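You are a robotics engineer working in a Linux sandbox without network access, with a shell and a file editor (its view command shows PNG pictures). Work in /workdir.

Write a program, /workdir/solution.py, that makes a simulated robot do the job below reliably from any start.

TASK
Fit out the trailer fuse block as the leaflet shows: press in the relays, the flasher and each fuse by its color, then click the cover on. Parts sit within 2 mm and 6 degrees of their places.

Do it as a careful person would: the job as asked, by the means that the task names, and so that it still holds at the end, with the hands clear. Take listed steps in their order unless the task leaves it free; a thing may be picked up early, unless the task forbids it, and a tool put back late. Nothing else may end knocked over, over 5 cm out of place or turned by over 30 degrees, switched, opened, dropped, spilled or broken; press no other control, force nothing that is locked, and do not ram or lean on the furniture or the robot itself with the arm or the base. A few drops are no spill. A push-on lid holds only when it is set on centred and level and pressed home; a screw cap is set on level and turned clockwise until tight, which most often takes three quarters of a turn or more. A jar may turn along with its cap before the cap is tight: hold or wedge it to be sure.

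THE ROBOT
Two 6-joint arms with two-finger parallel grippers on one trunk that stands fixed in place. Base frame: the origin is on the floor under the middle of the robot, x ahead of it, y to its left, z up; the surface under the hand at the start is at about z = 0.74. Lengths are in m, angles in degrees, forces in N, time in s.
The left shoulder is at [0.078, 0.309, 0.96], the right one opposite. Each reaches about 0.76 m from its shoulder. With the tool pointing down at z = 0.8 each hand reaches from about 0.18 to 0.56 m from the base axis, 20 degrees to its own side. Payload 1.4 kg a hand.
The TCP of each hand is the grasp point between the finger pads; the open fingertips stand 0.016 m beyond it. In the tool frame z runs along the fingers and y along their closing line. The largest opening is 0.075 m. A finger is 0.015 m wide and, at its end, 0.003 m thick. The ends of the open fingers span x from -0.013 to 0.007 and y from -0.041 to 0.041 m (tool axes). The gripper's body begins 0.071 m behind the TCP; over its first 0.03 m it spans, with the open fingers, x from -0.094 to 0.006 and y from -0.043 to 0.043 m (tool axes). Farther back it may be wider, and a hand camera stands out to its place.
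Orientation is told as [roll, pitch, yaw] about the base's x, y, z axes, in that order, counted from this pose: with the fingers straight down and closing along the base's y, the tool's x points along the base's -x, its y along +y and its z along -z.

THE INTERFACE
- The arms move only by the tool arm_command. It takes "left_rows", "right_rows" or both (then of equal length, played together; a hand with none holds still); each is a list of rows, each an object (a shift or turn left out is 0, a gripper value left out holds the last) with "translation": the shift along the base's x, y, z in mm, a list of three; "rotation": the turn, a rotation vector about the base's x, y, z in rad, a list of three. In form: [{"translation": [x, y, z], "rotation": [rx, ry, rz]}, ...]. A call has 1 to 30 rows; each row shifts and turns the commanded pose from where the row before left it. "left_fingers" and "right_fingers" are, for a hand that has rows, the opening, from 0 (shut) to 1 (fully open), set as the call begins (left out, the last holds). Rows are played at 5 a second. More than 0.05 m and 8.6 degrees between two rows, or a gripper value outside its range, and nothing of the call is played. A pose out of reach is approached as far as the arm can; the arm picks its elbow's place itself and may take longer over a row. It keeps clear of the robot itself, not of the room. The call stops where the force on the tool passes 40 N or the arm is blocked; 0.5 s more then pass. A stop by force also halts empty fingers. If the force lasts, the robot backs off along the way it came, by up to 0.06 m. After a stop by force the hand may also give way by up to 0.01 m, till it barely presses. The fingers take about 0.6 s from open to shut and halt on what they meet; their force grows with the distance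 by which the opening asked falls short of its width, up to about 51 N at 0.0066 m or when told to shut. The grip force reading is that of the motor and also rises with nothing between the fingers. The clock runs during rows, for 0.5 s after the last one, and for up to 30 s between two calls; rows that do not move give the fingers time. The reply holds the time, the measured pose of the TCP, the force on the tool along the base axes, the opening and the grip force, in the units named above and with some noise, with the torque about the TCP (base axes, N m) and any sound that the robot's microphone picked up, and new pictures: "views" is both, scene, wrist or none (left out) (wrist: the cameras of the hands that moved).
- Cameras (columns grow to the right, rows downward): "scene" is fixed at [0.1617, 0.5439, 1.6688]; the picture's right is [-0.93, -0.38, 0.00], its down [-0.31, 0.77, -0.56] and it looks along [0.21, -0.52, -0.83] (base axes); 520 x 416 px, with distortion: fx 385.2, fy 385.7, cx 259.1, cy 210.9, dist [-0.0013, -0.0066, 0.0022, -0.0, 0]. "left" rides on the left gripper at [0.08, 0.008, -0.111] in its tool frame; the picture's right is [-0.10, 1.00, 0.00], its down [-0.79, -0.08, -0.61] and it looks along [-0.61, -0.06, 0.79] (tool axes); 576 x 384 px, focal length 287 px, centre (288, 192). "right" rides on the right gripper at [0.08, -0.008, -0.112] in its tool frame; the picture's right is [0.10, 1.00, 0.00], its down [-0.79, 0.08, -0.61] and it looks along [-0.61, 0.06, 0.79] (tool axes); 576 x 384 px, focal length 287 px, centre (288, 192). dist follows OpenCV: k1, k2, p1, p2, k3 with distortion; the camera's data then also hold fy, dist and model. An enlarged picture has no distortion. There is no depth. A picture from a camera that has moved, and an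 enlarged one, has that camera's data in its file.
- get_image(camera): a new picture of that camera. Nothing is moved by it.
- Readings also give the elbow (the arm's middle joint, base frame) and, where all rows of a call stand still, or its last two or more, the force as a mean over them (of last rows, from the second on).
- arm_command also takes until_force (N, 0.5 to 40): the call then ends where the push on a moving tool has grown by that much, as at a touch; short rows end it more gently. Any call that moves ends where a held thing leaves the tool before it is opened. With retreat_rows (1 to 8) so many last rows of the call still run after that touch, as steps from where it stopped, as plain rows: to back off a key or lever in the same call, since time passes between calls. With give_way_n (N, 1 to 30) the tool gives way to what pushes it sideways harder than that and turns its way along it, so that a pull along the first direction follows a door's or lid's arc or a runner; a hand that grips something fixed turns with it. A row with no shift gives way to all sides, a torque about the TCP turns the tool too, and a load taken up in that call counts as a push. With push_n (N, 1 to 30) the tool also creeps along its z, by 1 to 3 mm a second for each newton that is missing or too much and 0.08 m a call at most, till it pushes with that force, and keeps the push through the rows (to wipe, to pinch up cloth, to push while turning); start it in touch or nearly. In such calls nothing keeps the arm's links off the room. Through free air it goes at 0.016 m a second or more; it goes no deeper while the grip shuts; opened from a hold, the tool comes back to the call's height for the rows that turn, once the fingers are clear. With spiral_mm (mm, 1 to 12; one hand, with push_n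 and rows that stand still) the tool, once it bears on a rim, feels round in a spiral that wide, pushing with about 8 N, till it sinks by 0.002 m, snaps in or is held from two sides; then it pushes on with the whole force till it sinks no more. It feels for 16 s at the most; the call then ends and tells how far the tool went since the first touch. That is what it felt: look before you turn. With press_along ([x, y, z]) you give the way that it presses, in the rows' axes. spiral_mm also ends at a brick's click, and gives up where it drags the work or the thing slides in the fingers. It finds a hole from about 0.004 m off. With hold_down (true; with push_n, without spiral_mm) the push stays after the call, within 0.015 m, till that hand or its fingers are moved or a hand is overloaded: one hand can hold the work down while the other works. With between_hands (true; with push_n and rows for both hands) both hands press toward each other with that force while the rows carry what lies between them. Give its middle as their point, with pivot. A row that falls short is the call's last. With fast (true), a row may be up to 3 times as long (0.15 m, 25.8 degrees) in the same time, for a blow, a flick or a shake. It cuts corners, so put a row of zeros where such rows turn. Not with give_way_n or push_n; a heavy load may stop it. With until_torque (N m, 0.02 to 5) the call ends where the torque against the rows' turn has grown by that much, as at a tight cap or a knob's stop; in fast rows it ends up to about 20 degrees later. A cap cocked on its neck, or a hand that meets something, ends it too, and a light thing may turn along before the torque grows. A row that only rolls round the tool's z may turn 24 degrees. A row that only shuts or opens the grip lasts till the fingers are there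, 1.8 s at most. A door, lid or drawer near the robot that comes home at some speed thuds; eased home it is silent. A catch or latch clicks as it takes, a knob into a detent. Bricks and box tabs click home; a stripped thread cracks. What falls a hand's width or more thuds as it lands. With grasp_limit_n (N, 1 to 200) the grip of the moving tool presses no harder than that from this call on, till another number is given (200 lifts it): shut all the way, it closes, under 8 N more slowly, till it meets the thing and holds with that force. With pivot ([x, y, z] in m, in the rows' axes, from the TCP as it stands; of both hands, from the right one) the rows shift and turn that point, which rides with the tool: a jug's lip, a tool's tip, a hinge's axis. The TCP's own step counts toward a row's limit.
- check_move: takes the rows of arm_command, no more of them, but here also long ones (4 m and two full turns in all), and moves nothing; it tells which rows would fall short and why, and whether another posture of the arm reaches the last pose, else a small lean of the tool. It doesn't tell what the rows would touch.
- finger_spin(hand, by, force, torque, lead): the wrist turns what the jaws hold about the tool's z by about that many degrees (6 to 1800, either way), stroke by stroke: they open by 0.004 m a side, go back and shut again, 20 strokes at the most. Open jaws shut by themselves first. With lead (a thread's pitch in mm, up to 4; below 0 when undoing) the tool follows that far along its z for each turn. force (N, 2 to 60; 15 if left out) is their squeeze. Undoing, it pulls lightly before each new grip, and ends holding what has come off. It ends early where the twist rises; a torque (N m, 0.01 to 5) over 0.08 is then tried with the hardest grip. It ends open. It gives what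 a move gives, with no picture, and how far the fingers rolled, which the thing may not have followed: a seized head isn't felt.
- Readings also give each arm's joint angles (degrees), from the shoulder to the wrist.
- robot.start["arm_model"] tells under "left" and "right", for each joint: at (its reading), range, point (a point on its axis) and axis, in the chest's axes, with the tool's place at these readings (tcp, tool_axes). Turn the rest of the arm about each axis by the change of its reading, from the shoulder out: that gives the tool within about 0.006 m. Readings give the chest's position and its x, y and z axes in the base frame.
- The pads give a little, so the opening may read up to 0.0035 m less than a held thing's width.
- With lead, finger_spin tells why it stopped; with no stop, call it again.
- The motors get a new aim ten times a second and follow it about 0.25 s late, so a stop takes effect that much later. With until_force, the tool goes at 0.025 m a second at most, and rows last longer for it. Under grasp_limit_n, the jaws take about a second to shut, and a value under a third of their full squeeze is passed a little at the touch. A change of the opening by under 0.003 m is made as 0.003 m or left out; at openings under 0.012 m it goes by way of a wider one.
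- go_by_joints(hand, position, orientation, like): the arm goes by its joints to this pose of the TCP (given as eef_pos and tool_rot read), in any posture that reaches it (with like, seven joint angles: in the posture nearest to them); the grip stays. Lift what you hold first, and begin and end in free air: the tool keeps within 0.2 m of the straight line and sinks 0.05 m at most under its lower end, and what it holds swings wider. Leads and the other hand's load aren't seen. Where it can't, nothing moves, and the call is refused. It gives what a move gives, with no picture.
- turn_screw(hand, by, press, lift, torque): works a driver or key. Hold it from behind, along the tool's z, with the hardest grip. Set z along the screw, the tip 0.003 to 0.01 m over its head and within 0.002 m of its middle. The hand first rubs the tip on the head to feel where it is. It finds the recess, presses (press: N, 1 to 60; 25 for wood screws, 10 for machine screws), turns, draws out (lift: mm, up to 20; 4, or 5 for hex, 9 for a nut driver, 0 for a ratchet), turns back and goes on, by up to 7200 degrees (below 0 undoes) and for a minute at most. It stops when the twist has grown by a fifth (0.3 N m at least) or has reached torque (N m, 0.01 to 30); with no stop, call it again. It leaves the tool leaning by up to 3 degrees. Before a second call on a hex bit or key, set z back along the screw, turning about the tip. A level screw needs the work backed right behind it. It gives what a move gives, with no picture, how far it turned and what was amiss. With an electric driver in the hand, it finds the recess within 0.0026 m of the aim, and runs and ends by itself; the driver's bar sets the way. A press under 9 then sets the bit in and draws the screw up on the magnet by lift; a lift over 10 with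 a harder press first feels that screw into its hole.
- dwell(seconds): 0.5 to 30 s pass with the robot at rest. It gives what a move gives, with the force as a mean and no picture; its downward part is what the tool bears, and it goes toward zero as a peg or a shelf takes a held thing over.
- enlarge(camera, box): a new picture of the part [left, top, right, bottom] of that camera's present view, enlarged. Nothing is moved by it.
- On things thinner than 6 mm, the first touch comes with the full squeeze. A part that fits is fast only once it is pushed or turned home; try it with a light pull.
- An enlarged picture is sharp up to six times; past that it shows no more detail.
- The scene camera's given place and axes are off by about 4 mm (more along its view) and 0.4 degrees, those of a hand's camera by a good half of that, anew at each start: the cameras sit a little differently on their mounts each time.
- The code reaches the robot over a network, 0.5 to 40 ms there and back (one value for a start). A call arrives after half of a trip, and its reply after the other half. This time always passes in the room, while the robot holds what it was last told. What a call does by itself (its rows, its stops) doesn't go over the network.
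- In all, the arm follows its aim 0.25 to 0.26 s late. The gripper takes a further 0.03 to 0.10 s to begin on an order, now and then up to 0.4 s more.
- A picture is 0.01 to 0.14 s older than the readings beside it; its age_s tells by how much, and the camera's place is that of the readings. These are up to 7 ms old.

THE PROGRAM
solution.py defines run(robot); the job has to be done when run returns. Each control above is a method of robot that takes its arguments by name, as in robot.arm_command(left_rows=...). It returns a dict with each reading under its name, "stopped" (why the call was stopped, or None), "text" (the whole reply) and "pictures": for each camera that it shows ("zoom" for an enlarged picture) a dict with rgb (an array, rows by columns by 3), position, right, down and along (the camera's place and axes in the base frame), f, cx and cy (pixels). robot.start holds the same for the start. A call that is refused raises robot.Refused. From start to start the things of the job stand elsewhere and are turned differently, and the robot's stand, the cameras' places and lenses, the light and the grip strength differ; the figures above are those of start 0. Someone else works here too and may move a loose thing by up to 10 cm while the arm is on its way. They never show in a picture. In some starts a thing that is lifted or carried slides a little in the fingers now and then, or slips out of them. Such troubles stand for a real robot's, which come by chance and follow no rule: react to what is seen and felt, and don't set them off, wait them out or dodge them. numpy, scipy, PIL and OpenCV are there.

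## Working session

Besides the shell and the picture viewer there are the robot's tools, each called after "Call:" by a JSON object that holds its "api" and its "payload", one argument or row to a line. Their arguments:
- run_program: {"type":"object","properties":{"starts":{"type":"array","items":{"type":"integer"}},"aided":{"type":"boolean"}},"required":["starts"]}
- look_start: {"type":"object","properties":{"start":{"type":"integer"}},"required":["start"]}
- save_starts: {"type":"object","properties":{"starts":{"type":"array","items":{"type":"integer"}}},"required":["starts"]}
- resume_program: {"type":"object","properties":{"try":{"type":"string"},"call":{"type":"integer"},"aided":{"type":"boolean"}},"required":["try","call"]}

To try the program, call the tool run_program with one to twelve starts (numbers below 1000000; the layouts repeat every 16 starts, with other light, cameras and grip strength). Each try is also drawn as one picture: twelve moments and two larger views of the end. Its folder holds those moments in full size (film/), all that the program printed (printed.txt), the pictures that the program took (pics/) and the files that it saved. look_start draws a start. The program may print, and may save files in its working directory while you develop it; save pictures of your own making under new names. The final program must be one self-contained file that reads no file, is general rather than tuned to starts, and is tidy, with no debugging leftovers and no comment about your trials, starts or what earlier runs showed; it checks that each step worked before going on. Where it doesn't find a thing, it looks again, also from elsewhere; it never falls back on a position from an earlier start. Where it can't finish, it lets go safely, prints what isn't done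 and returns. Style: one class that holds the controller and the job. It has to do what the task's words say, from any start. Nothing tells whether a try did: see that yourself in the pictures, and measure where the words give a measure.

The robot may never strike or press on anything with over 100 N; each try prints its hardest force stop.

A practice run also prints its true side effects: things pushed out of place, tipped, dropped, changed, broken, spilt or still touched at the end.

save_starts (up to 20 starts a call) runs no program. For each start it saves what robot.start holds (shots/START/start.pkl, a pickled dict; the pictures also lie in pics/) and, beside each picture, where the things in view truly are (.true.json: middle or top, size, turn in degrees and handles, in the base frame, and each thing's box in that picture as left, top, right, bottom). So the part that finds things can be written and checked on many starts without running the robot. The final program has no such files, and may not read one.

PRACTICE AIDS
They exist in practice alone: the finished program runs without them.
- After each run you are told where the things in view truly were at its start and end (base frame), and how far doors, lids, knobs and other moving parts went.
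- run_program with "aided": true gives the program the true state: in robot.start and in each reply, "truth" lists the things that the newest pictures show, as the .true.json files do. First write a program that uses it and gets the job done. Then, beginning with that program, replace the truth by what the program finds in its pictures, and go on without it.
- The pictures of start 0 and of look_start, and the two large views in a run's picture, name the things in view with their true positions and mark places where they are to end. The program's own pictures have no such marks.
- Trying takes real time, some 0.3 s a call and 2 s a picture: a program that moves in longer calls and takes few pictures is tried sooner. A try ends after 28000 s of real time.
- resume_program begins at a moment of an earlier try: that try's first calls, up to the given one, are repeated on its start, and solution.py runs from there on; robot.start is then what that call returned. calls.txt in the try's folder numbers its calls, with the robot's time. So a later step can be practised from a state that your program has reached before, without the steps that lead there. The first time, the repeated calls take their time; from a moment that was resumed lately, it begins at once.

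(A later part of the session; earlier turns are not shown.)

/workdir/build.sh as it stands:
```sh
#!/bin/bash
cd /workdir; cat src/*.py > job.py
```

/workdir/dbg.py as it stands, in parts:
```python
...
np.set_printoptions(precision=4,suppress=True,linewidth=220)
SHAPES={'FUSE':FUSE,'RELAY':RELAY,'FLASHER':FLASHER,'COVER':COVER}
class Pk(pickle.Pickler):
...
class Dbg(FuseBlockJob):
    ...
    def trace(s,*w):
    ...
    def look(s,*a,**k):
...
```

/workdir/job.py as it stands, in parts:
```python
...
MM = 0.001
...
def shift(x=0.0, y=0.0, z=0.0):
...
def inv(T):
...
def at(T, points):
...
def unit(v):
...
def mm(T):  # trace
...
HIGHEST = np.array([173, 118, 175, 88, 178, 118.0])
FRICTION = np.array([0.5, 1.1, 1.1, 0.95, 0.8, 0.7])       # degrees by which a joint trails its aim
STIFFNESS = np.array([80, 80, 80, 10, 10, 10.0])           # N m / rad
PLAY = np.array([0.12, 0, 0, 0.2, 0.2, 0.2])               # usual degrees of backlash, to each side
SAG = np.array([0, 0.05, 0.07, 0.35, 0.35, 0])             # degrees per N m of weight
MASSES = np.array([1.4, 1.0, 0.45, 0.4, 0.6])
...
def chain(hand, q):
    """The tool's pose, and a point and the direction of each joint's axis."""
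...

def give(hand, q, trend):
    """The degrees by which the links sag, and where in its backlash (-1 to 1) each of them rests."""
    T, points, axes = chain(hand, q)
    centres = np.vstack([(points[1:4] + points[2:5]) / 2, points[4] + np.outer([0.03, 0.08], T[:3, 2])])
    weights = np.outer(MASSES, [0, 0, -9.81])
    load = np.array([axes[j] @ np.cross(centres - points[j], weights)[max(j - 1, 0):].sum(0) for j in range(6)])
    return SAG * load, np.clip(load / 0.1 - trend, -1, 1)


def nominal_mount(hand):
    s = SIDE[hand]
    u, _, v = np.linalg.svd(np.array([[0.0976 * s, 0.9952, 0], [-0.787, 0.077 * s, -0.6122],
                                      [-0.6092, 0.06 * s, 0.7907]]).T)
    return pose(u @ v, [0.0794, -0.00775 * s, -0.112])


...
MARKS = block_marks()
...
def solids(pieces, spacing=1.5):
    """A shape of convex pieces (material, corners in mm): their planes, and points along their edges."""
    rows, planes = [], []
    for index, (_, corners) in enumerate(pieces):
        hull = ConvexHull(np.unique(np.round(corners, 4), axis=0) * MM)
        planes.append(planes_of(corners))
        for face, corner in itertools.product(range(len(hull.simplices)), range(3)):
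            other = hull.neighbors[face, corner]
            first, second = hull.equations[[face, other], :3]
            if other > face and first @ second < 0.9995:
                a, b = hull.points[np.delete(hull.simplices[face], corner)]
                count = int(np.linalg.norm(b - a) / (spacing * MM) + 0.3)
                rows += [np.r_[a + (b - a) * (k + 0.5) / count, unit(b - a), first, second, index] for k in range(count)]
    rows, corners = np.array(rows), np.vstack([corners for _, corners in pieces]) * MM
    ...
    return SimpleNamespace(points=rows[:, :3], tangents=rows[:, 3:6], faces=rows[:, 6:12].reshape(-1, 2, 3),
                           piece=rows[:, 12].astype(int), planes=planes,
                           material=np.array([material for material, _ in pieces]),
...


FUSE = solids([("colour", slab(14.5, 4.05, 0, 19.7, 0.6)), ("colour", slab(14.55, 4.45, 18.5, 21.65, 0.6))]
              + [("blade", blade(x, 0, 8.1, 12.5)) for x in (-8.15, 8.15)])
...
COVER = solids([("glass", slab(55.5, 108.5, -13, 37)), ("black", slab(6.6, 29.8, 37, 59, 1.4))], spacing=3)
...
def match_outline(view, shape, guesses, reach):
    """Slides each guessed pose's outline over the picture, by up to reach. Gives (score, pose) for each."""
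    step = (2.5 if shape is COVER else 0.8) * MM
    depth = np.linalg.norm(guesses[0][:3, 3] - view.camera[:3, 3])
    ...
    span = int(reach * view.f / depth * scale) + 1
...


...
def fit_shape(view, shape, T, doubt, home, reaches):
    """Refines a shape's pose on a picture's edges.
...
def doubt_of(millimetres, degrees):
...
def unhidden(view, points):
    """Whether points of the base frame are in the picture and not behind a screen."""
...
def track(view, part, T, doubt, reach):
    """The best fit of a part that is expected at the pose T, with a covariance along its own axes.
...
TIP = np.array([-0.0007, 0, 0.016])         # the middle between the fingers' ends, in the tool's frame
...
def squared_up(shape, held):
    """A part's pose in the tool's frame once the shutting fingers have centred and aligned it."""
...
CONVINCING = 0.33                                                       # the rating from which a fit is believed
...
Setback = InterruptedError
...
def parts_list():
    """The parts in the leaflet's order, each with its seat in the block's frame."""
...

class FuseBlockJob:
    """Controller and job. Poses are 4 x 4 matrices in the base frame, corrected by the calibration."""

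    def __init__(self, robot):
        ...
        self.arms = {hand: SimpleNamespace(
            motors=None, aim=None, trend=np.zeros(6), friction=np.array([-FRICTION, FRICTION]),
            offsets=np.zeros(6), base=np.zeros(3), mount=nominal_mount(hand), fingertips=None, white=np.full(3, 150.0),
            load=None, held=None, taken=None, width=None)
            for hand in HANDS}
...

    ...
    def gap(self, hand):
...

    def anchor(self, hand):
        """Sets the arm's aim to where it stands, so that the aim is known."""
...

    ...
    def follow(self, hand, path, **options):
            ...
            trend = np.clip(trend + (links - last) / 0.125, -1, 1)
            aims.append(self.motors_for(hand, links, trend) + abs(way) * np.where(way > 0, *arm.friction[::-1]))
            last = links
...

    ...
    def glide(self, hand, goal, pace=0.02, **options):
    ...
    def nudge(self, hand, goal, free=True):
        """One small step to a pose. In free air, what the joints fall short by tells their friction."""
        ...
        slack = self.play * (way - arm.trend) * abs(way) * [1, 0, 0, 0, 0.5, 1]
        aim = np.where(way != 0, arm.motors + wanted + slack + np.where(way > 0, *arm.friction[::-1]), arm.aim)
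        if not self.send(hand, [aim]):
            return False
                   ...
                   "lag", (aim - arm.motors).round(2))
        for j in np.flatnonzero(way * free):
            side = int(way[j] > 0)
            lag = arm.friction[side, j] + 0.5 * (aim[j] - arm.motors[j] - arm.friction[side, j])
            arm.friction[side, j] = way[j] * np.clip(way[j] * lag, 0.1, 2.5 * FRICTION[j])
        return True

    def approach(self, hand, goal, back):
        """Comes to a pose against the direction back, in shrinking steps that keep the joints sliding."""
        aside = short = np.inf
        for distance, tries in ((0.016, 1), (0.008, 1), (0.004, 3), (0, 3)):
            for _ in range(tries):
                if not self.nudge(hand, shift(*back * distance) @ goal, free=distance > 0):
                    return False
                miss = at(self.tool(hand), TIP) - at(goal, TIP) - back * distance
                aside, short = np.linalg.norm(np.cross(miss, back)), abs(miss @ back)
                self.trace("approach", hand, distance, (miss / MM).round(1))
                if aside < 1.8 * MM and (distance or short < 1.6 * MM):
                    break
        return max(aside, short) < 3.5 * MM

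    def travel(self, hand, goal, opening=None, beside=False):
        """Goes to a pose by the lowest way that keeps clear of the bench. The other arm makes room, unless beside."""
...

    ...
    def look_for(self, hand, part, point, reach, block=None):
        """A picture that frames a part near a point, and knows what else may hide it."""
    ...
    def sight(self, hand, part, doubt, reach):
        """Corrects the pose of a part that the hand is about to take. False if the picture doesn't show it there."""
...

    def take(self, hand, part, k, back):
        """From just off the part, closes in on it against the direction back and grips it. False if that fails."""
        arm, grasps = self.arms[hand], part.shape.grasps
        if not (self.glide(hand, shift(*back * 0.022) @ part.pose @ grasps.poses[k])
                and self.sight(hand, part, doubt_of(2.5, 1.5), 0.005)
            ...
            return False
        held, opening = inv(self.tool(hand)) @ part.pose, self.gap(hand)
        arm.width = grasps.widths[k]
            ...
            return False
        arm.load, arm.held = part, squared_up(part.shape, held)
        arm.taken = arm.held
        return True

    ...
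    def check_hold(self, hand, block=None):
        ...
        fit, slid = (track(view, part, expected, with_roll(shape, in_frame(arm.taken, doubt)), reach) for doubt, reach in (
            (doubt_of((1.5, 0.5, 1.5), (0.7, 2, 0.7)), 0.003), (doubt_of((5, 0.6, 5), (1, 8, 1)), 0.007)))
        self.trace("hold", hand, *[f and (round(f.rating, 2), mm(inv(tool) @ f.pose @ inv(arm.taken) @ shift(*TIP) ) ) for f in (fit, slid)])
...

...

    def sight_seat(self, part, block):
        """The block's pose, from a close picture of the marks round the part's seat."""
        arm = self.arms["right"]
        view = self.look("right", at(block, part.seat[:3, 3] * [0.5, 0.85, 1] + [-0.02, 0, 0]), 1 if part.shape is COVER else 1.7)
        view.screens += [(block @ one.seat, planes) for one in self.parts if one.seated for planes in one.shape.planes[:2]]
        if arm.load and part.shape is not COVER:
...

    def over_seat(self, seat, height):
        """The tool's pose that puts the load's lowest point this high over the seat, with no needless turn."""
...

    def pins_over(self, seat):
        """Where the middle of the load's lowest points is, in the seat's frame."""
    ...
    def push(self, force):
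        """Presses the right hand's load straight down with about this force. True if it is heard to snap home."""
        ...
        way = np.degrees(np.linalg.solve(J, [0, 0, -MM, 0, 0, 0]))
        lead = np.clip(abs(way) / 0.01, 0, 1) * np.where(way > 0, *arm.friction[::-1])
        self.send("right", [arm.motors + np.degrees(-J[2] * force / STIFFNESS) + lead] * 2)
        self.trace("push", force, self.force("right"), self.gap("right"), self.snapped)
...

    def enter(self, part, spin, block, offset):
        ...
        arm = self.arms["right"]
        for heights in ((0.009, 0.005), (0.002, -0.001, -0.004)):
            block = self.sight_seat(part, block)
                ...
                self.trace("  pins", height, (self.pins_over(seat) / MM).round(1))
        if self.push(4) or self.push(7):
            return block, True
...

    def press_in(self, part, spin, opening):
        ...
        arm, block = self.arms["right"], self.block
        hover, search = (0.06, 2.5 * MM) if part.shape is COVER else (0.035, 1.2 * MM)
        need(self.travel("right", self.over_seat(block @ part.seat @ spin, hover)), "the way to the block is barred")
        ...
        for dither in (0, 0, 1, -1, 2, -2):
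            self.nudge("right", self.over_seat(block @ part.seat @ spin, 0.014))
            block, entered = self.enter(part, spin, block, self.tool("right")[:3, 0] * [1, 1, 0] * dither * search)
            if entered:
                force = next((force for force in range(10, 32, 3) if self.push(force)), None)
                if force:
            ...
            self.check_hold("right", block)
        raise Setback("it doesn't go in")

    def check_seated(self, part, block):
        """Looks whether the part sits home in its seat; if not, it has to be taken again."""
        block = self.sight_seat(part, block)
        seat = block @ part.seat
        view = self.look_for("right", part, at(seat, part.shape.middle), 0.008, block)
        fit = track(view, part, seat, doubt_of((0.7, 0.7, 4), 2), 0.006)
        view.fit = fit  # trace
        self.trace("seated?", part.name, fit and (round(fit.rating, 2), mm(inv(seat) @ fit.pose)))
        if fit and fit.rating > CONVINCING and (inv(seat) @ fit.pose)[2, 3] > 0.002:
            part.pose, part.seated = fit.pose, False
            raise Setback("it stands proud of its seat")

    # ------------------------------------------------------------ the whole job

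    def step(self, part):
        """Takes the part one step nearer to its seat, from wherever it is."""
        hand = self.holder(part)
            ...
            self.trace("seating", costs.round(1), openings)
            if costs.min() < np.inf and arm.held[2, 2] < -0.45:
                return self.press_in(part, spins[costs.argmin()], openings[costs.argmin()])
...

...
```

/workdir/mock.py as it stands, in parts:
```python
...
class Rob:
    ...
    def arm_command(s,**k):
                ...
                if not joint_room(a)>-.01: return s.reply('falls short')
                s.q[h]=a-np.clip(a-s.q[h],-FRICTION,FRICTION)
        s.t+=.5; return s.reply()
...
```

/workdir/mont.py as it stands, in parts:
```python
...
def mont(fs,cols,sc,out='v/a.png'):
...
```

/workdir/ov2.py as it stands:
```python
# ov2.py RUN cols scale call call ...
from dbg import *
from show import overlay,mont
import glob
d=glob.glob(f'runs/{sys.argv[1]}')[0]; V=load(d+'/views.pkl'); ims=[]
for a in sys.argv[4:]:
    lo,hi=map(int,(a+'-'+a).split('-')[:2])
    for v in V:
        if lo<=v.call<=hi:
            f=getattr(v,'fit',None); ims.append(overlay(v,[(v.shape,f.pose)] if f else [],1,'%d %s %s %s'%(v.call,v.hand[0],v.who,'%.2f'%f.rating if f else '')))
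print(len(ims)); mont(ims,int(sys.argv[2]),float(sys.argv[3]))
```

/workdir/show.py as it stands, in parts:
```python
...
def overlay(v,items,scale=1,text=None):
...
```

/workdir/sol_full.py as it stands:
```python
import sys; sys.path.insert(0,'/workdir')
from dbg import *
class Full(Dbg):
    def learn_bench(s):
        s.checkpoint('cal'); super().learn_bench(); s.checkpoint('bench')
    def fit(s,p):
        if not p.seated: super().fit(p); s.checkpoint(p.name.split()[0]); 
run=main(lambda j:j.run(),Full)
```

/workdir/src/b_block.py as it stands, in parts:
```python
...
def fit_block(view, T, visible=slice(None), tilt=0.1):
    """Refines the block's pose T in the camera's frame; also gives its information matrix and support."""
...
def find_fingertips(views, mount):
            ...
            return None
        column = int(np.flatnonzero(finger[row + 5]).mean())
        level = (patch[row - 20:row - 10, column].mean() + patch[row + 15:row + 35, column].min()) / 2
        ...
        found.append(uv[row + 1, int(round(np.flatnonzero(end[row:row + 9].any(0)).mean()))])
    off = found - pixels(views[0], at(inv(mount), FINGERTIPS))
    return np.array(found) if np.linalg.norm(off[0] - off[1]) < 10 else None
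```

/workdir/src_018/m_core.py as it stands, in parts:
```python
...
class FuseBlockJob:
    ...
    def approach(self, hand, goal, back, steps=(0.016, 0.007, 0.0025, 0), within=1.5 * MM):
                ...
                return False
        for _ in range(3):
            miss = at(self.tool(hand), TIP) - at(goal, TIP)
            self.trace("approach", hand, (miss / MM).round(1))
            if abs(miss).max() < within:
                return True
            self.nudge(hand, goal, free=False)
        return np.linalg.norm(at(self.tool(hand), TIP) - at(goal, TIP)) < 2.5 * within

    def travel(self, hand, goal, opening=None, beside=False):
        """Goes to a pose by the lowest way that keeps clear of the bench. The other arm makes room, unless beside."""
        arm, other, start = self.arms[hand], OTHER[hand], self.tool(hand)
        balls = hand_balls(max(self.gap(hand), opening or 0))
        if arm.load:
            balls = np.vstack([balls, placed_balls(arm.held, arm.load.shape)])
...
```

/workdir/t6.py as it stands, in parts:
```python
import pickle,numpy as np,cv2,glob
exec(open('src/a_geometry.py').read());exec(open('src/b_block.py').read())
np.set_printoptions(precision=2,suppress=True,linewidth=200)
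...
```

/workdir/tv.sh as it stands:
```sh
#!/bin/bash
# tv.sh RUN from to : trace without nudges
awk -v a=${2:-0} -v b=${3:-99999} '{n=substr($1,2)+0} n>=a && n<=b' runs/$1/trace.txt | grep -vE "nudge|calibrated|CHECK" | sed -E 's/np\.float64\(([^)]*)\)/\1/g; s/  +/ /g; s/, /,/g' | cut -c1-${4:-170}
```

View /workdir/v/a.png

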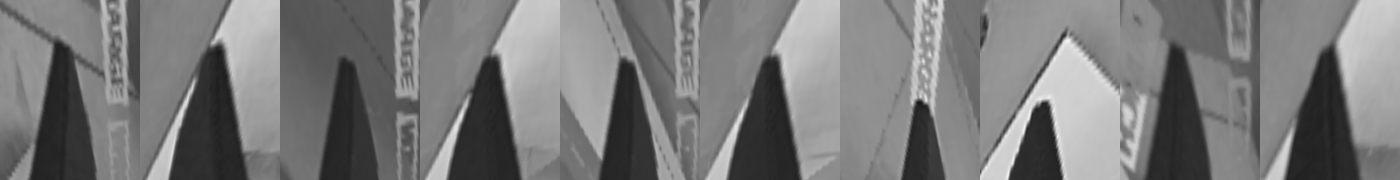

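```bash
cd /workdir; cat > ed.py <<'E'
def sub(f,a,b,n=1):
    f='/workdir/src/'+f+'.py'; s=open(f).read(); assert s.count(a)>=1,(f,a); assert n==0 or s.count(a)==1,('many',f,a); open(f,'w').write(s.replace(a,b))
def span(f,a,b,new):
    """replaces from the start of a up to the start of b"""
    f='/workdir/src/'+f+'.py'; s=open(f).read(); i=s.index(a); k=s.index(b,i) if b else len(s); open(f,'w').write(s[:i]+new+s[k:])
E
python3 - <<'E'
from ed import *
span('b_block','        column = int(np.flatnonzero(finger[row + 5])','    off = found','''        away = cv2.distanceTransform((~finger).astype(np.uint8), cv2.DIST_L2, 3)
        around, inside = patch[:row + 20][abs(away[:row + 20] - 15) < 5], patch[:row + 35][finger[:row + 35]]
        end = (patch < (np.percentile(around, 20) + np.percentile(inside, 20)) / 2) & (away < 8)
        row = int(end.any(1).argmax())
        found.append(uv[row + 1, int(round(np.nonzero(end[row + 5:row + 12])[1].mean()))])
''')
# friction
sub('a_geometry','''FRICTION = np.array([0.5, 1.1, 1.1, 0.95, 0.8, 0.7])       # degrees by which a joint trails its aim
''','''FRICTION = np.array([0.5, 0.3, 0.55, 0.9, 0.8, 0.7])       # degrees by which a joint trails its aim
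DRAG = np.array([0, 0.1, 0.12, 0.45, 0.45, 0.45])          # and more degrees per N m of weight
''')
span('a_geometry','def give(hand','def nominal_mount','''def weight_on(hand, q):
    """The torque of the arm's weight on each joint."""
    T, points, axes = chain(hand, q)
    centres = np.vstack([(points[1:4] + points[2:5]) / 2, points[4] + np.outer([0.03, 0.08], T[:3, 2])])
    weights = np.outer(MASSES, [0, 0, -9.81])
    return np.array([axes[j] @ np.cross(centres - points[j], weights)[max(j - 1, 0):].sum(0) for j in range(6)])


def give(hand, q, trend):
    """The degrees by which the links sag, and where in its backlash (-1 to 1) each of them rests."""
    load = weight_on(hand, q)
    return SAG * load, np.clip(load / 0.1 - trend, -1, 1)


''')
sub('m_core','friction=np.array([-FRICTION, FRICTION])','friction=np.array([FRICTION, FRICTION])')
sub('m_core','''    def anchor(self, hand):''','''    def lead(self, hand, links, way):
        """How far the aims have to be ahead of the joints to keep them turning this way (-1 to 1)."""
        return way * (np.where(way > 0, *self.arms[hand].friction[::-1]) + DRAG * abs(weight_on(hand, links)))

    def anchor(self, hand):''')
sub('m_core','abs(way) * np.where(way > 0, *arm.friction[::-1]))','self.lead(hand, links, way))')
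sub('m_core','''        aim = np.where(way != 0, arm.motors + wanted + slack + np.where(way > 0, *arm.friction[::-1]), arm.aim)
''','''        lead = self.lead(hand, arm.motors, way)
        aim = np.where(way != 0, arm.motors + wanted + slack + lead, arm.aim)
''')
span('m_core','        for j in np.flatnonzero(way * free)','    def travel','''        for j in np.flatnonzero(way * free):
            friction = arm.friction[int(way[j] > 0)]
            friction[j] = np.clip(friction[j] + 0.45 * way[j] * (aim - arm.motors - lead)[j], FRICTION[j] - 0.8, FRICTION[j] + 1.2)
        return True

    def close_in(self, hand, goal, back, distance, tolerance, tries, free=True):
        """Nudges the fingers' ends to a distance from a pose, along back. Gives how far aside and short they stay."""
        aside = short = np.inf
        for _ in range(tries):
            if not self.nudge(hand, shift(*back * distance) @ goal, free):
                return np.inf, np.inf
            miss = at(self.tool(hand), TIP) - at(goal, TIP) - back * distance
            aside, short = np.linalg.norm(np.cross(miss, back)), abs(miss @ back)
            self.trace("approach", hand, round(distance, 3), (miss / MM).round(1))
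            if aside < tolerance and (distance or short < tolerance):
                break
        return aside, short

''')
span('q_act','        if not (self.glide(hand, shift(*back * 0.022)','        held, opening = inv','''        if not self.reach_round(hand, part, k, back):
            return False
''')
sub('q_act','''    def take(self, hand, part, k, back):
        """From just off the part, closes in on it against the direction back and grips it. False if that fails."""''','''    def reach_round(self, hand, part, k, back):
        """From just off the part, leads the open fingers to its sides, against the direction back."""
        grasp, margin = part.shape.grasps.poses[k], (self.gap(hand) - part.shape.grasps.widths[k]) / 2
        entry = ((at(part.pose, part.shape.hull) - at(part.pose @ grasp, TIP)) @ back).max() + 0.003
        if not (self.glide(hand, shift(*back * (entry + 0.012)) @ part.pose @ grasp)
                and self.sight(hand, part, doubt_of(2.5, 1.5), 0.005)):
            return False
        self.close_in(hand, part.pose @ grasp, back, entry + 0.006, 0, 1)
        for attempt in range(3):
            self.close_in(hand, part.pose @ grasp, back, entry + 0.006, 0, attempt > 0)
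            self.close_in(hand, part.pose @ grasp, back, entry, 0.002, 2)
            self.sight(hand, part, doubt_of(1.5, 0.7), 0.004)
            if abs(at(inv(part.pose @ grasp) @ self.tool(hand), TIP)[1] - back @ (part.pose @ grasp)[:3, 1] * entry) < 0.7 * margin:
                break
        for distance in np.linspace(entry, 0, int(entry / 0.007) + 2)[1:-1]:
            self.close_in(hand, part.pose @ grasp, back, distance, 0.002, 2, distance > 0.003)
        return max(self.close_in(hand, part.pose @ grasp, back, 0, 0.0017, 3, free=False)) < 0.004

    def take(self, hand, part, k, back):
        """Closes in on the part against the direction back and grips it. False if that fails."""''')
sub('q_act','''        lead = np.clip(abs(way) / 0.01, 0, 1) * np.where(way > 0, *arm.friction[::-1])
''','''        lead = self.lead("right", arm.motors, np.clip(way / 0.01, -1, 1))
''')
sub('q_act','''        arm.load, arm.held = part, squared_up(part.shape, held)
''','''        arm.load, arm.held, arm.refusals = part, squared_up(part.shape, held), 0
''')
sub('m_core','taken=None, width=None)','taken=None, width=None, refusals=0)')
sub('q_act','(doubt_of((5, 0.6, 5), (1, 8, 1)), 0.007)))','(doubt_of((5, 0.6, 5), (1, 8, 1)), 0.007 if block is None else 0.006)))')
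sub('r_run','if costs.min() < np.inf and arm.held[2, 2] < -0.45:','if costs.min() < np.inf and arm.held[2, 2] < -0.45 and arm.refusals < 2:')
sub('d_parts','piece=rows[:, 12].astype(int), planes=planes,','piece=rows[:, 12].astype(int), planes=planes, pieces=pieces,')
sub('m_core','''class FuseBlockJob:''','''FILLING = solids([(material, np.array(corners) + part.seat[:3, 3] / MM)
                  for part in parts_list()[:-1] for material, corners in part.shape.pieces[:2]], spacing=3)


class FuseBlockJob:''')
sub('e_fit','step = (2.5 if shape is COVER else 0.8) * MM','step = max(0.8 * MM, shape.corners.max() / 45)')
span('q_act','    def sight_seat','    def over_seat','''    def block_by_marks(self, view, block):
        """The block's pose from its labels and its open slots, or None."""
        arm, fits = self.arms["right"], []
        view.screens += [(block @ one.seat, planes) for one in self.parts if one.seated for planes in one.shape.planes[:2]]
        view.screens += [(view.tool @ arm.held, planes) for planes in (arm.load.shape.planes if arm.load else ())]
        for x, y in ((0, 0), (5, 0), (-5, 0), (0, 5), (0, -5), (10, 0), (-10, 0)):
            guess = block @ shift(x * MM, y * MM)
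            visible = unhidden(view, at(guess, MARKS.points))
            fit = fit_block(view, inv(view.camera) @ guess, visible=visible, tilt=0.012) if visible.sum() > 30 else None
            if fit and fit.support > 0.45 * visible.sum():
                fits.append(fit)
                if fit.support > 0.8 * visible.sum():
                    break
        fit = max(fits, key=lambda one: one.support, default=None)
        self.trace("marks", len(fits), fit and (fit.support, fit.slots), visible.sum())
        return fit and view.camera @ fit.pose

    def block_by_filling(self, view, block):
        """The block's pose from the outlines of all its parts, or None."""
        starts = [match_outline(view, FILLING, [block], 0.015)[0][1], block]
        fits = [fit_shape(view, FILLING, start, doubt_of(8, 0.8), block, (3, 2, 1.5, 1)) for start in starts]
        fit = max(filter(None, fits), key=lambda one: one.hits.mean(), default=None)
        self.trace("filling", fit and (len(fit.hits), fit.hits.mean().round(2)))
        view.shape, view.fit = FILLING, fit  # trace
        return fit.pose if fit and len(fit.hits) > 100 and fit.hits.mean() > 0.3 else None

    def sight_seat(self, part, block):
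        """The block's pose from a close picture round the part's seat; the former one if that shows too little."""
        if part.shape is COVER:
            seen = self.block_by_filling(self.look("right", block[:3, 3], 1.25), block)
        else:
            seen = self.block_by_marks(self.look("right", at(block, part.seat[:3, 3] * [0.5, 0.85, 1] + [-0.02, 0, 0]), 1.7), block)
        self.trace("seat", seen is not None and mm(inv(block @ part.seat) @ seen @ part.seat))
        return block if seen is None else seen

''')
span('q_act','        for heights in ((0.009, 0.005)','        if self.push(4)','''        for _ in range(3):
            for heights in ((0.014,), (0.009, 0.005), (0.002,)):
                block = self.sight_seat(part, block) if heights[0] < 0.01 else block
                seat = shift(*offset) @ block @ part.seat @ spin
                for height in heights:
                    self.nudge("right", self.over_seat(seat, height))
                    self.trace("  pins", height, (self.pins_over(seat) / MM).round(1))
            if (abs(self.pins_over(seat)[:2]) < (0.003 if part.shape is FUSE else 0.002, 0.0018)).all():
                break
        for height in (-0.001, -0.004):
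            self.nudge("right", self.over_seat(seat, height), free=False)
            self.trace("  pins", height, (self.pins_over(seat) / MM).round(1))
''')
sub('q_act','''            self.nudge("right", self.over_seat(block @ part.seat @ spin, 0.014))
''','')
sub('q_act','''        hover, search = (0.06, 2.5 * MM) if part.shape is COVER else (0.035, 1.2 * MM)''','''        hover, search, most = (0.06, 2.5 * MM, 31) if part.shape is COVER else (0.035, 1.2 * MM, 25)''')
sub('q_act','range(10, 32, 3)','range(10, most + 1, 3)')
sub('q_act','''        raise Setback("it doesn't go in")''','''        arm.refusals += 1
        raise Setback("it doesn't go in")''')
span('q_act','    def check_seated',None,'''    def check_seated(self, part, block):
        """Looks whether the part sits home in its seat; if two pictures deny it, it has to be taken again."""
        for back in (0.03, 0.02):
            tool = self.tool("right")
            self.travel("right", shift(*unit(tool[:3, 0] * [1, 1, 0]) * back) @ tool)
            block = self.sight_seat(part, block)
            seat = block @ part.seat
            view = self.look_for("right", part, at(seat, part.shape.middle), 0.008, block)
            fit = track(view, part, seat, doubt_of((0.7, 0.7, 4), 2), 0.006)
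            view.fit = fit  # trace
            self.trace("seated?", part.name, fit and (round(fit.rating, 2), mm(inv(seat) @ fit.pose)))
            if not fit or fit.rating < CONVINCING or (inv(seat) @ fit.pose)[2, 3] < 0.003:
                return
        part.pose, part.seated = self.block @ inv(block) @ fit.pose, False
        raise Setback("it stands proud of its seat")
''')
E
./build.sh; sed -i "s/'COVER':COVER}/'COVER':COVER,'FILLING':FILLING}/" dbg.py; python3 t31.py | awk '{printf "%s ",$0; if(NR%2==0)print ""}' | sed 's/  */ /g' | cut -c5-; cat > t34.py <<'E'
from dbg import *
from show import overlay,mont
d='runs/022_start65'; V=load(d+'/views.pkl'); S=load(d+'/state_end.pkl'); ims=[]
j=FuseBlockJob.__new__(FuseBlockJob); j.__dict__.update(S); j.trace=print
for v in [v for v in V if v.who=='sight_seat' and v.call>=1100][::6]:
    v.screens=v.screens[:6]; t=time.time(); T=j.block_by_filling(v,j.block); print(T is not None and mm(inv(j.block)@T),time.time()-t)
    ims.append(overlay(v,[(FILLING,v.fit.pose)],2)[:330,150:1000])
mont(ims[:2],2,.8)
E
python3 t34.py
```

```text
start48 left [-0.1 -1.3 -0.7 -1.8] bad 1 none 1 018_start48 right [ 1.2 -4.8 -2. -4.4] bad 0 none 0 
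start49 left [-3. -0.8 -2.5 -0.7] bad 0 none 0 018_start49 right [-2.8 -1.8 -0.1 -1. ] bad 0 none 0 
start50 left [-0.3 1.6 1.1 1.1] bad 0 none 0 018_start50 right [ 0.3 -4.4 4.1 -3.4] bad 0 none 0 
start51 left [-4.1 2.2 -7.4 2.3] bad 0 none 0 018_start51 right [-3.9 3. -8. 2.9] bad 0 none 0 
start52 left [-0.5 0.2 3.8 -0.6] bad 0 none 0 019_start52 right [3.9 4. 2.1 4. ] bad 0 none 0 
start53 left [-0.7 -3.2 1.2 -3.3] bad 1 none 1 019_start53 right [ 1.7 6.5 -0. 6.4] bad 0 none 0 
start57 left [ 1.1 -0.9 0.8 -1. ] bad 0 none 0 019_start57 right [-3.7 -5.3 -2. -4.9] bad 1 none 1 
start63 left [-2.5 2.7 -2.4 1.8] bad 0 none 0 019_start63 right [-0.7 0.1 -6.9 0.6] bad 0 none 0 
start64 left [ 5.9 -1. 8. -2.7] bad 0 none 0 022_start64 right [-1.7 -5.9 0. -4.7] bad 0 none 0 
start65 left [-3.7 2.4 -3.9 2.7] bad 0 none 0 022_start65 right [-2.3 -2.2 -1.3 -2.4] bad 0 none 0 
start67 left [2. 1. 4.2 0.8] bad 0 none 0 022_start67 right [-0.9 -2.2 -0.8 -2.7] bad 0 none 0 
start68 left [-0.5 -0.7 0.8 -1.4] bad 0 none 0 022_start68 right [-0. 8.6 -3.7 8.5] bad 0 none 0 
filling (390, np.float64(0.53))
[3.0, -3.0, 1.2, 0.5, -0.3, -0.5] 0.15072274208068848
filling (386, np.float64(0.53))
[0.3, -0.1, -0.5, 0.5, -0.1, 0.0] 0.14995098114013672
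filling (382, np.float64(0.53))
[0.3, -0.2, -0.5, 0.5, -0.0, 0.0] 0.14614033699035645
filling (389, np.float64(0.54))
[1.6, -0.9, 0.0, 0.6, -0.0, -0.0] 0.14824533462524414
```

View /workdir/v/a.png

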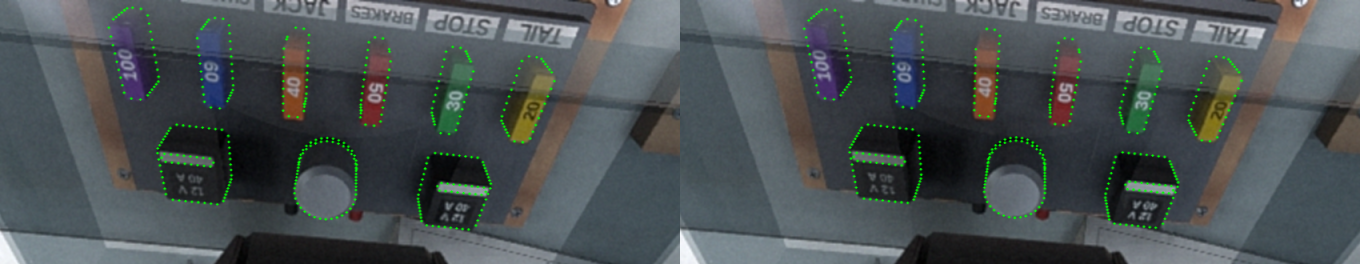

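```bash
cd /workdir; python3 - <<'E'
from ed import *
sub('q_act','''        self.close_in(hand, part.pose @ grasp, back, entry + 0.006, 0, 1)
        for attempt in range(3):
            self.close_in(hand, part.pose @ grasp, back, entry + 0.006, 0, attempt > 0)
''','''        for _ in range(3):
            self.close_in(hand, part.pose @ grasp, back, entry + 0.006, 0, 1)
''')
sub('q_act','''            if abs(at(inv(part.pose @ grasp) @ self.tool(hand), TIP)[1] - back @ (part.pose @ grasp)[:3, 1] * entry) < 0.7 * margin:
''','''            if abs(at(inv(shift(*back * entry) @ part.pose @ grasp) @ self.tool(hand), TIP)[1]) < 0.7 * margin:
''')
sub('q_act','''        starts = [match_outline(view, FILLING''','''        arm = self.arms["right"]
        view.screens += [(view.tool @ arm.held, COVER.planes[1])] if arm.load else []
        starts = [match_outline(view, FILLING''')
E
./build.sh; cat >> dbg.py <<'E'
import job,builtins
job.print=lambda s: builtins.print(s) if s.startswith(('Stopped','Not','All')) else None
E
sed -i 's/s.q\[h\]=a-np.clip(a-s.q\[h\],-FRICTION,FRICTION)/F=FRICTION+DRAG*abs(weight_on(h,s.q[h])); s.q[h]=a-np.clip(a-s.q[h],-F,F)/' mock.py; export OMP_NUM_THREADS=1 OPENBLAS_NUM_THREADS=1; python3 mock.py 1 9 & python3 mock.py 1 15; wait
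```

```text
9 | lef p1r | rig p1r | fla p8r s2 p2r | red p11l m2 | gre p6l m2 | yel p0r | pur p6l m2 | blu p7l m2 | ora p13r s8 p8l m2 | cov p2r ['All parts are pressed in and the cover is on.'] sim 421 real 24
15 | lef p6l m3 | rig p1r | fla p8r s2 p2r | red p4l m2 | gre p6l m2 | yel p13r s8 p7l m2 | pur p7l m2 | blu p6l m2 | ora p19r s6 p4l m2 | cov p10r s2 p2r ['All parts are pressed in and the cover is on.'] sim 529 real 32
```

Call:
{"api": "run_program", "payload": {
  "starts": [66,69,70,79],
  "aided": true
}}

```text
start 66: the program ran to its end; ended at 926 s after 952 calls; force stops 0; side effects: none; picture: runs/023_start66/film.png
truly, at the start (base frame, m): maxi fuse middle [0.355, 0.156, 0.744], turned -69.0 degrees; maxi fuse middle [0.543, 0.328, 0.744], turned 21.0 degrees; maxi fuse middle [0.462, -0.057, 0.744], turned -60.0 degrees; maxi fuse middle [0.469, 0.188, 0.744], turned 67.0 degrees; maxi fuse middle [0.435, 0.325, 0.744], turned -9.0 degrees; maxi fuse middle [0.44, 0.015, 0.744], turned 151.0 degrees; cube relay middle [0.486, 0.245, 0.754], turned 149.0 degrees; cube relay middle [0.535, 0.185, 0.765], turned -90.0 degrees; flasher can middle [0.353, 0.084, 0.755], turned -111.0 degrees; fuse cover middle [0.478, -0.345, 0.776], turned -45.0 degrees
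truly, at the end (base frame, m): maxi fuse middle [0.527, 0.005, 0.781], turned 90.0 degrees; maxi fuse middle [0.527, -0.029, 0.781], turned 90.0 degrees; maxi fuse middle [0.527, -0.063, 0.781], turned 90.0 degrees; maxi fuse middle [0.527, -0.097, 0.781], turned 90.0 degrees; maxi fuse middle [0.527, -0.131, 0.781], turned 90.0 degrees; maxi fuse middle [0.527, -0.165, 0.781], turned 90.0 degrees; cube relay middle [0.575, -0.145, 0.784], turned -90.0 degrees; cube relay middle [0.575, -0.015, 0.784], turned -90.0 degrees; flasher can middle [0.575, -0.08, 0.786], turned -89.0 degrees; fuse cover middle [0.55, -0.08, 0.8], turned -90.0 degrees
All parts are pressed in and the cover is on.
real 1271 s

start 69: the program ran to its end; ended at 748 s after 630 calls; force stops 13, the hardest at 58 N; side effects: none; picture: runs/023_start69/film.png
truly, at the start (base frame, m): maxi fuse middle [0.289, 0.106, 0.744], turned 0.0 degrees; maxi fuse middle [0.365, 0.227, 0.744], turned -142.0 degrees; maxi fuse middle [0.384, -0.112, 0.744], turned 73.0 degrees; maxi fuse middle [0.428, 0.125, 0.744], turned -14.0 degrees; maxi fuse middle [0.305, 0.205, 0.744], turned -102.0 degrees; maxi fuse middle [0.383, 0.005, 0.763], turned -85.0 degrees; cube relay middle [0.469, 0.228, 0.754], turned -165.0 degrees; cube relay middle [0.584, 0.11, 0.754], turned -156.0 degrees; flasher can middle [0.533, 0.024, 0.755], turned -105.0 degrees; fuse cover middle [0.422, -0.45, 0.776], turned -18.0 degrees
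truly, at the end (base frame, m): maxi fuse middle [0.477, -0.095, 0.781], turned 90.0 degrees; maxi fuse middle [0.477, -0.129, 0.781], turned 90.0 degrees; maxi fuse middle [0.477, -0.163, 0.781], turned 90.0 degrees; maxi fuse middle [0.428, 0.125, 0.744], turned -14.0 degrees; maxi fuse middle [0.305, 0.205, 0.744], turned -102.0 degrees; maxi fuse middle [0.344, -0.124, 0.755], turned -110.0 degrees; cube relay middle [0.525, -0.115, 0.784], turned -90.0 degrees; cube relay middle [0.525, -0.245, 0.784], turned -90.0 degrees; flasher can middle [0.525, -0.18, 0.786], turned 89.0 degrees; fuse cover middle [0.422, -0.45, 0.776], turned -18.0 degrees
Stopped: the purple fuse could not be fitted.
Not fitted: purple fuse, blue fuse, orange fuse, cover.
real 994 s

start 70: the program ran to its end; ended at 840 s after 813 calls; force stops 0; side effects: none; picture: runs/023_start70/film.png
truly, at the start (base frame, m): maxi fuse middle [0.256, 0.015, 0.744], turned 32.0 degrees; maxi fuse middle [0.395, 0.22, 0.744], turned -98.0 degrees; maxi fuse middle [0.346, -0.189, 0.744], turned 37.0 degrees; maxi fuse middle [0.247, -0.064, 0.744], turned 19.0 degrees; maxi fuse middle [0.357, 0.106, 0.744], turned 170.0 degrees; maxi fuse middle [0.356, -0.106, 0.744], turned -32.0 degrees; cube relay middle [0.5, 0.148, 0.754], turned 126.0 degrees; cube relay middle [0.435, 0.085, 0.765], turned -90.0 degrees; flasher can middle [0.495, 0.039, 0.755], turned 156.0 degrees; fuse cover middle [0.372, -0.413, 0.776], turned -2.0 degrees
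truly, at the end (base frame, m): maxi fuse middle [0.427, -0.095, 0.781], turned 90.0 degrees; maxi fuse middle [0.427, -0.129, 0.781], turned 90.0 degrees; maxi fuse middle [0.428, -0.163, 0.781], turned 90.0 degrees; maxi fuse middle [0.427, -0.197, 0.781], turned 90.0 degrees; maxi fuse middle [0.427, -0.231, 0.781], turned 90.0 degrees; maxi fuse middle [0.427, -0.265, 0.781], turned 90.0 degrees; cube relay middle [0.475, -0.115, 0.784], turned -90.0 degrees; cube relay middle [0.475, -0.245, 0.784], turned -90.0 degrees; flasher can middle [0.475, -0.18, 0.786], turned 88.0 degrees; fuse cover middle [0.45, -0.18, 0.8], turned 90.0 degrees; motor leaflet middle [0.666, -0.4, 0.873], turned 90.0 degrees; fuse leaflet middle [0.651, 0.074, 0.873], turned -88.0 degrees
All parts are pressed in and the cover is on.
real 1118 s

start 79: the program ran to its end; ended at 1222 s after 1181 calls; force stops 1, the hardest at 40 N; side effects: none; picture: runs/023_start79/film.png
truly, at the start (base frame, m): maxi fuse middle [0.387, -0.044, 0.744], turned 60.0 degrees; maxi fuse middle [0.412, 0.079, 0.744], turned -82.0 degrees; maxi fuse middle [0.406, -0.218, 0.744], turned -45.0 degrees; maxi fuse middle [0.516, -0.024, 0.744], turned 94.0 degrees; maxi fuse middle [0.506, 0.133, 0.744], turned 178.0 degrees; maxi fuse middle [0.512, -0.133, 0.744], turned 62.0 degrees; cube relay middle [0.555, 0.157, 0.754], turned 95.0 degrees; cube relay middle [0.585, 0.035, 0.765], turned -90.0 degrees; flasher can middle [0.475, -0.208, 0.755], turned -124.0 degrees; fuse cover middle [0.544, -0.516, 0.776], turned 154.0 degrees
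truly, at the end (base frame, m): maxi fuse middle [0.577, -0.145, 0.781], turned 90.0 degrees; maxi fuse middle [0.578, -0.179, 0.781], turned -90.0 degrees; maxi fuse middle [0.577, -0.213, 0.781], turned 90.0 degrees; maxi fuse middle [0.577, -0.247, 0.781], turned 90.0 degrees; maxi fuse middle [0.577, -0.281, 0.781], turned 90.0 degrees; maxi fuse middle [0.577, -0.315, 0.781], turned 90.0 degrees; cube relay middle [0.625, -0.165, 0.784], turned -89.0 degrees; cube relay middle [0.624, -0.295, 0.784], turned -89.0 degrees; flasher can middle [0.625, -0.23, 0.786], turned 89.0 degrees; fuse cover middle [0.6, -0.23, 0.8], turned 90.0 degrees
All parts are pressed in and the cover is on.
real 1571 s
```

```bash
cd /workdir; python3 sm.py 023 | cut -c1-330; cp -r src src_023
```

```text
023_start66
   cal #44 66s:
   benc #94 76s: I I I I I I I I I I
   left #170 81s: P6l gl1 Minf S1 P0r gr1 E *snap <#160 stop stopped in row 2 (right hand):> <#162 stop stopped in row 5 (right hand):>
   righ #241 75s: P8l gl1 M3 gr0 E *snap
   flas #434 147s: P5r gr1 E <#286 stop stopped in row 2 (right hand):> e(0,-6,4) e(0,2,5) E <#346 stop stopped in row 2 (right hand):> <#348 stop stopped in row 5 (right hand):> <#350 stop stopped in row 5 (right hand):> e(-7,0,4) E <#397 stop stopped in row 2 (right hand):> <#399 stop stopped in row 5 (right hand):> <#401 stop
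   red #517 83s: P13l [#455 the grasp missed] P8l gl1 M2 gr1 E *snap
   gree #652 111s: P5l [#532 the grasp missed] P5l [#538 the grasp missed] P6l gl1 M3 gr0 e(3,2,0) e(2,2,0) e(-5,-1,0) E *snap
   yell #713 61s: P5l gl1 M2 gr1 E *snap
   purp #777 66s: P5l gl2 M3 gr1 E *snap
   blue #841 61s: P3l gl2 M1 gr1 E *snap
   oran #905 58s: P3l gl2 M1 gr1 E *snap
   cove #950 37s: P1r gr1 E *snap
023_start69
   cal #42 63s:
   benc #105 98s: I I I I I I I I i I i i I
   left #173 77s: P8l gl1 M4 gr2 E *snap
   righ #244 84s: P8l gl1 M2 gr2 E *snap
   flas #331 135s: P5l i [#249 it isn't where it was ] I P10r gr1 S1 P1r P1r gr1 E *snap
   red #409 74s: P5l gl2 M1 gr1 e(1,0,2) E *snap
   gree #470 62s: P5l gl1 M1 gr1 E *snap
   yell #531 60s: P3l gl1 M1 gr1 E *snap
    P0r gr1 <#546 stop stopped in row 4 (right hand):> [#546 the way to the block i] <#549 stop stopped in row 6 (right hand):> [#549 the way to the block i] <#552 stop stopped in row 5 (right hand):> [#552 the way to the block i] <#555 stop stopped in row 6 (right hand):> [#555 the way to the block i] <#558 stop stopped in row 
023_start70
   cal #42 62s:
   benc #96 78s: I I I I I I I I I i i I
   left #184 86s: P7l gl1 M3 gr0 e(2,2,0) E *snap
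   righ #226 37s: P0r gr1 E *snap
   flas #292 68s: P3l gl0 M1 gr1 E *snap
   red #433 134s: P9r gr0 S4 P3l gl1 M1 gr1 e(0,-2,-1) E e(-0,-0,-1) E *snap
   gree #511 74s: P3l gl1 M1 gr1 e(-3,0,-0) E *snap
   yell #571 58s: P4l gl1 M1 gr1 E *snap
   purp #636 72s: P4l gl1 M2 gr2 E *snap
   blue #698 60s: P5l gl0 M1 gr2 E *snap
   oran #767 68s: P4l gl3 M1 gr1 E *snap
   cove #811 36s: P0r gr1 E *snap
023_start79
   cal #42 62s:
   benc #97 89s: I I I I I I I I I I
   left #169 77s: P4l P6l gl3 M3 gr0 E *snap <#159 stop stopped in row 2 (right hand):> <#161 stop stopped in row 5 (right hand):>
   righ #215 42s: P1r gr2 E <#203 stop stopped in row 2 (right hand):> *snap <#205 stop stopped in row 5 (right hand):> <#207 stop stopped in row 5 (right hand):>
   flas #342 156s: P7r gr0 S2 P1r P8r gr1 S2 P2r gr0 e(-3,-1,0) E *snap <#334 stop stopped in row 2 (right hand):>
   red #484 135s: P12r gr1 S7 P7l <#377 stop stopped in row 1 (left hand): > [#380 the grasp missed] P8l gl2 M1 gr1 e(4,1,3) e(3,-2,1) E *snap
   gree #665 187s: P5l gl2 M2 [#516 the right hand couldn'] M2 gr1 Sinf P1r P12r gr1 S7 P7l gl1 M2 gr2 e(-4,-2,0) E *snap
   yell #744 76s: P4l gl1 M2 gr1 e(3,1,0) E *snap
   purp #916 166s: P14r [#765 the grasp missed] P15r [#778 the grasp missed] P16r [#791 the grasp missed] P16r [#805 the grasp missed] P16r gr1 [#820 the grasp missed] P17r P14r gr1 S7 P6l gl3 M1 gr2 E *snap
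   blue #975 59s: P5l gl1 M1 gr1 E *snap
   oran #1088 92s: P8l gl1 M1 gr1 e(1,-0,2) e(2,0,1) e(6,1,0) E *snap
   cove #1179 74s: P10r gr2 S2 P1r gr2 E *snap <#1170 stop stopped in row 2 (right hand):>
```

```bash
cd /workdir; ./tv.sh 023_start69 531 553 200 | cut -d' ' -f1,3-; echo; ./tv.sh 023_start66 150 170 220 | grep -v pins| cut -d' ' -f1,3-; python3 ov2.py 023_start69 4 .6 533-551
```

```text
#531 seated? yellow fuse (0.8,[-0.1,-0.1,0.4,-0.5,0.1,0.1])
#531 plan purple fuse 0.2 right 6 [ 0. 20. 0. 8. 0.] 0.0229
#531 travel right [0.373 0.007 0.826] ways 1 rows 3 spare 0.007 0.022 True
#533 sight purple fuse right (0.7,[2.0,0.9,0.3,0.9,-0.3,0.0])
#533 fresh (0.72,[2.1,0.9,0.3,1.7,1.6,-180.0])
#535 sight purple fuse right (0.67,[-0.2,0.2,-0.4,0.4,-0.2,0.1])
#536 approach right 0.023 [-1.3 -0.6 -0.2]
#537 approach right 0.017 [-0.4 -0.2 -0.4]
#538 sight purple fuse right (0.6,[0.4,-0.1,0.2,0.1,-0.0,-0.1])
#539 approach right 0.011 [-0.2 0.6 0.4]
#540 approach right 0.006 [ 0.8 -1.1 -0.5]
#541 approach right 0 [-0.5 -0.1 -1.2]
#542 shut right 0.0082 off [-0.9,0.1,-1.0,-0.1,-0.2,0.2]
#545 hold right (0.44,[-0.5,0.1,15.3,-0.1,-1.2,-0.1]) (0.53,[-0.8,0.1,15.5,-0.2,-3.5,-0.2])
#545 seating [0.1 inf] [0.0229 0. ]
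#545 travel right [ 0.47 -0.261 0.846] ways 3 rows 13 spare 0.003 -0.034 True
#546 stopped right stopped in row 4 (right hand): the force on the tool passed its limit at 58 N (the readings are from after the stop); the commanded pose is now the measured one []
#546 SETBACK purple fuse the way to the block is barred
#547 hold right None None
#547 seating [0.1 inf] [0.0229 0. ]
#547 travel right [ 0.47 -0.261 0.846] ways 3 rows 13 spare 0.003 -0.035 True
#549 stopped right stopped in row 6 (right hand): the force on the tool passed its limit at 54 N (the readings are from after the stop); the commanded pose is now the measured one []
#549 SETBACK purple fuse the way to the block is barred
#550 hold right None None
#550 seating [0.1 inf] [0.0229 0. ]
#550 travel right [ 0.47 -0.261 0.846] ways 3 rows 13 spare 0.003 -0.034 True
#552 stopped right stopped in row 5 (right hand): the force on the tool passed its limit at 51 N (the readings are from after the stop); the commanded pose is now the measured one []
#552 SETBACK purple fuse the way to the block is barred
#553 hold right None None
#553 seating [0.1 inf] [0.0229 0. ]
#553 travel right [ 0.47 -0.261 0.846] ways 3 rows 13 spare 0.003 -0.034 True

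#150 marks 1 (133,89) 143
#150 seat [0.4,-0.3,-0.8,-0.1,0.1,-0.1]
#154 push 4 [ 0. -0.6 6.8] 0.027 False
#155 push 7 [-0.6 0.3 10.1] 0.027 False
#156 marks 1 (126,66) 135
#156 seat [-1.0,0.0,-2.3,-0.1,0.4,0.1]
#157 hold right (0.52,[0.0,0.1,15.5,0.1,1.0,-0.2]) (0.52,[0.2,0.1,15.3,0.1,1.0,-0.2])
#157 entered? [ 0.9 0.3 -5.5]
#158 push 10 [-0.7 1.1 13.8] 0.027 False
#159 push 13 [-1.7 0.2 15.6] 0.027 False
#160 ['heard: snap']
#160 stopped right stopped in row 2 (right hand): the arm was blocked; the commanded pose is now the measured one []
#160 push 16 [-3.3 -1.5 4.5] 0.027 True
#162 stopped right stopped in row 5 (right hand): the arm was blocked; the commanded pose is now the measured one []
#162 push 19 [-3. 0.6 3.5] 0.027 True
#167 travel right [ 0.535 -0.011 0.841] ways 1 rows 1 spare 0.002 0.021 True
#169 marks 1 (149,77) 153
#169 seat [0.7,0.7,5.0,0.2,-0.3,-0.0]
#170 seated? left relay (0.76,[0.6,0.2,0.7,0.1,1.0,0.5])
#170 plan right relay 8.1 left 106 [ 90. 125. 6. 7. 0.] 0.042
#170 travel left [0.476 0.257 0.806] ways 1 rows 11 spare 0.002 0.008 True
6
```

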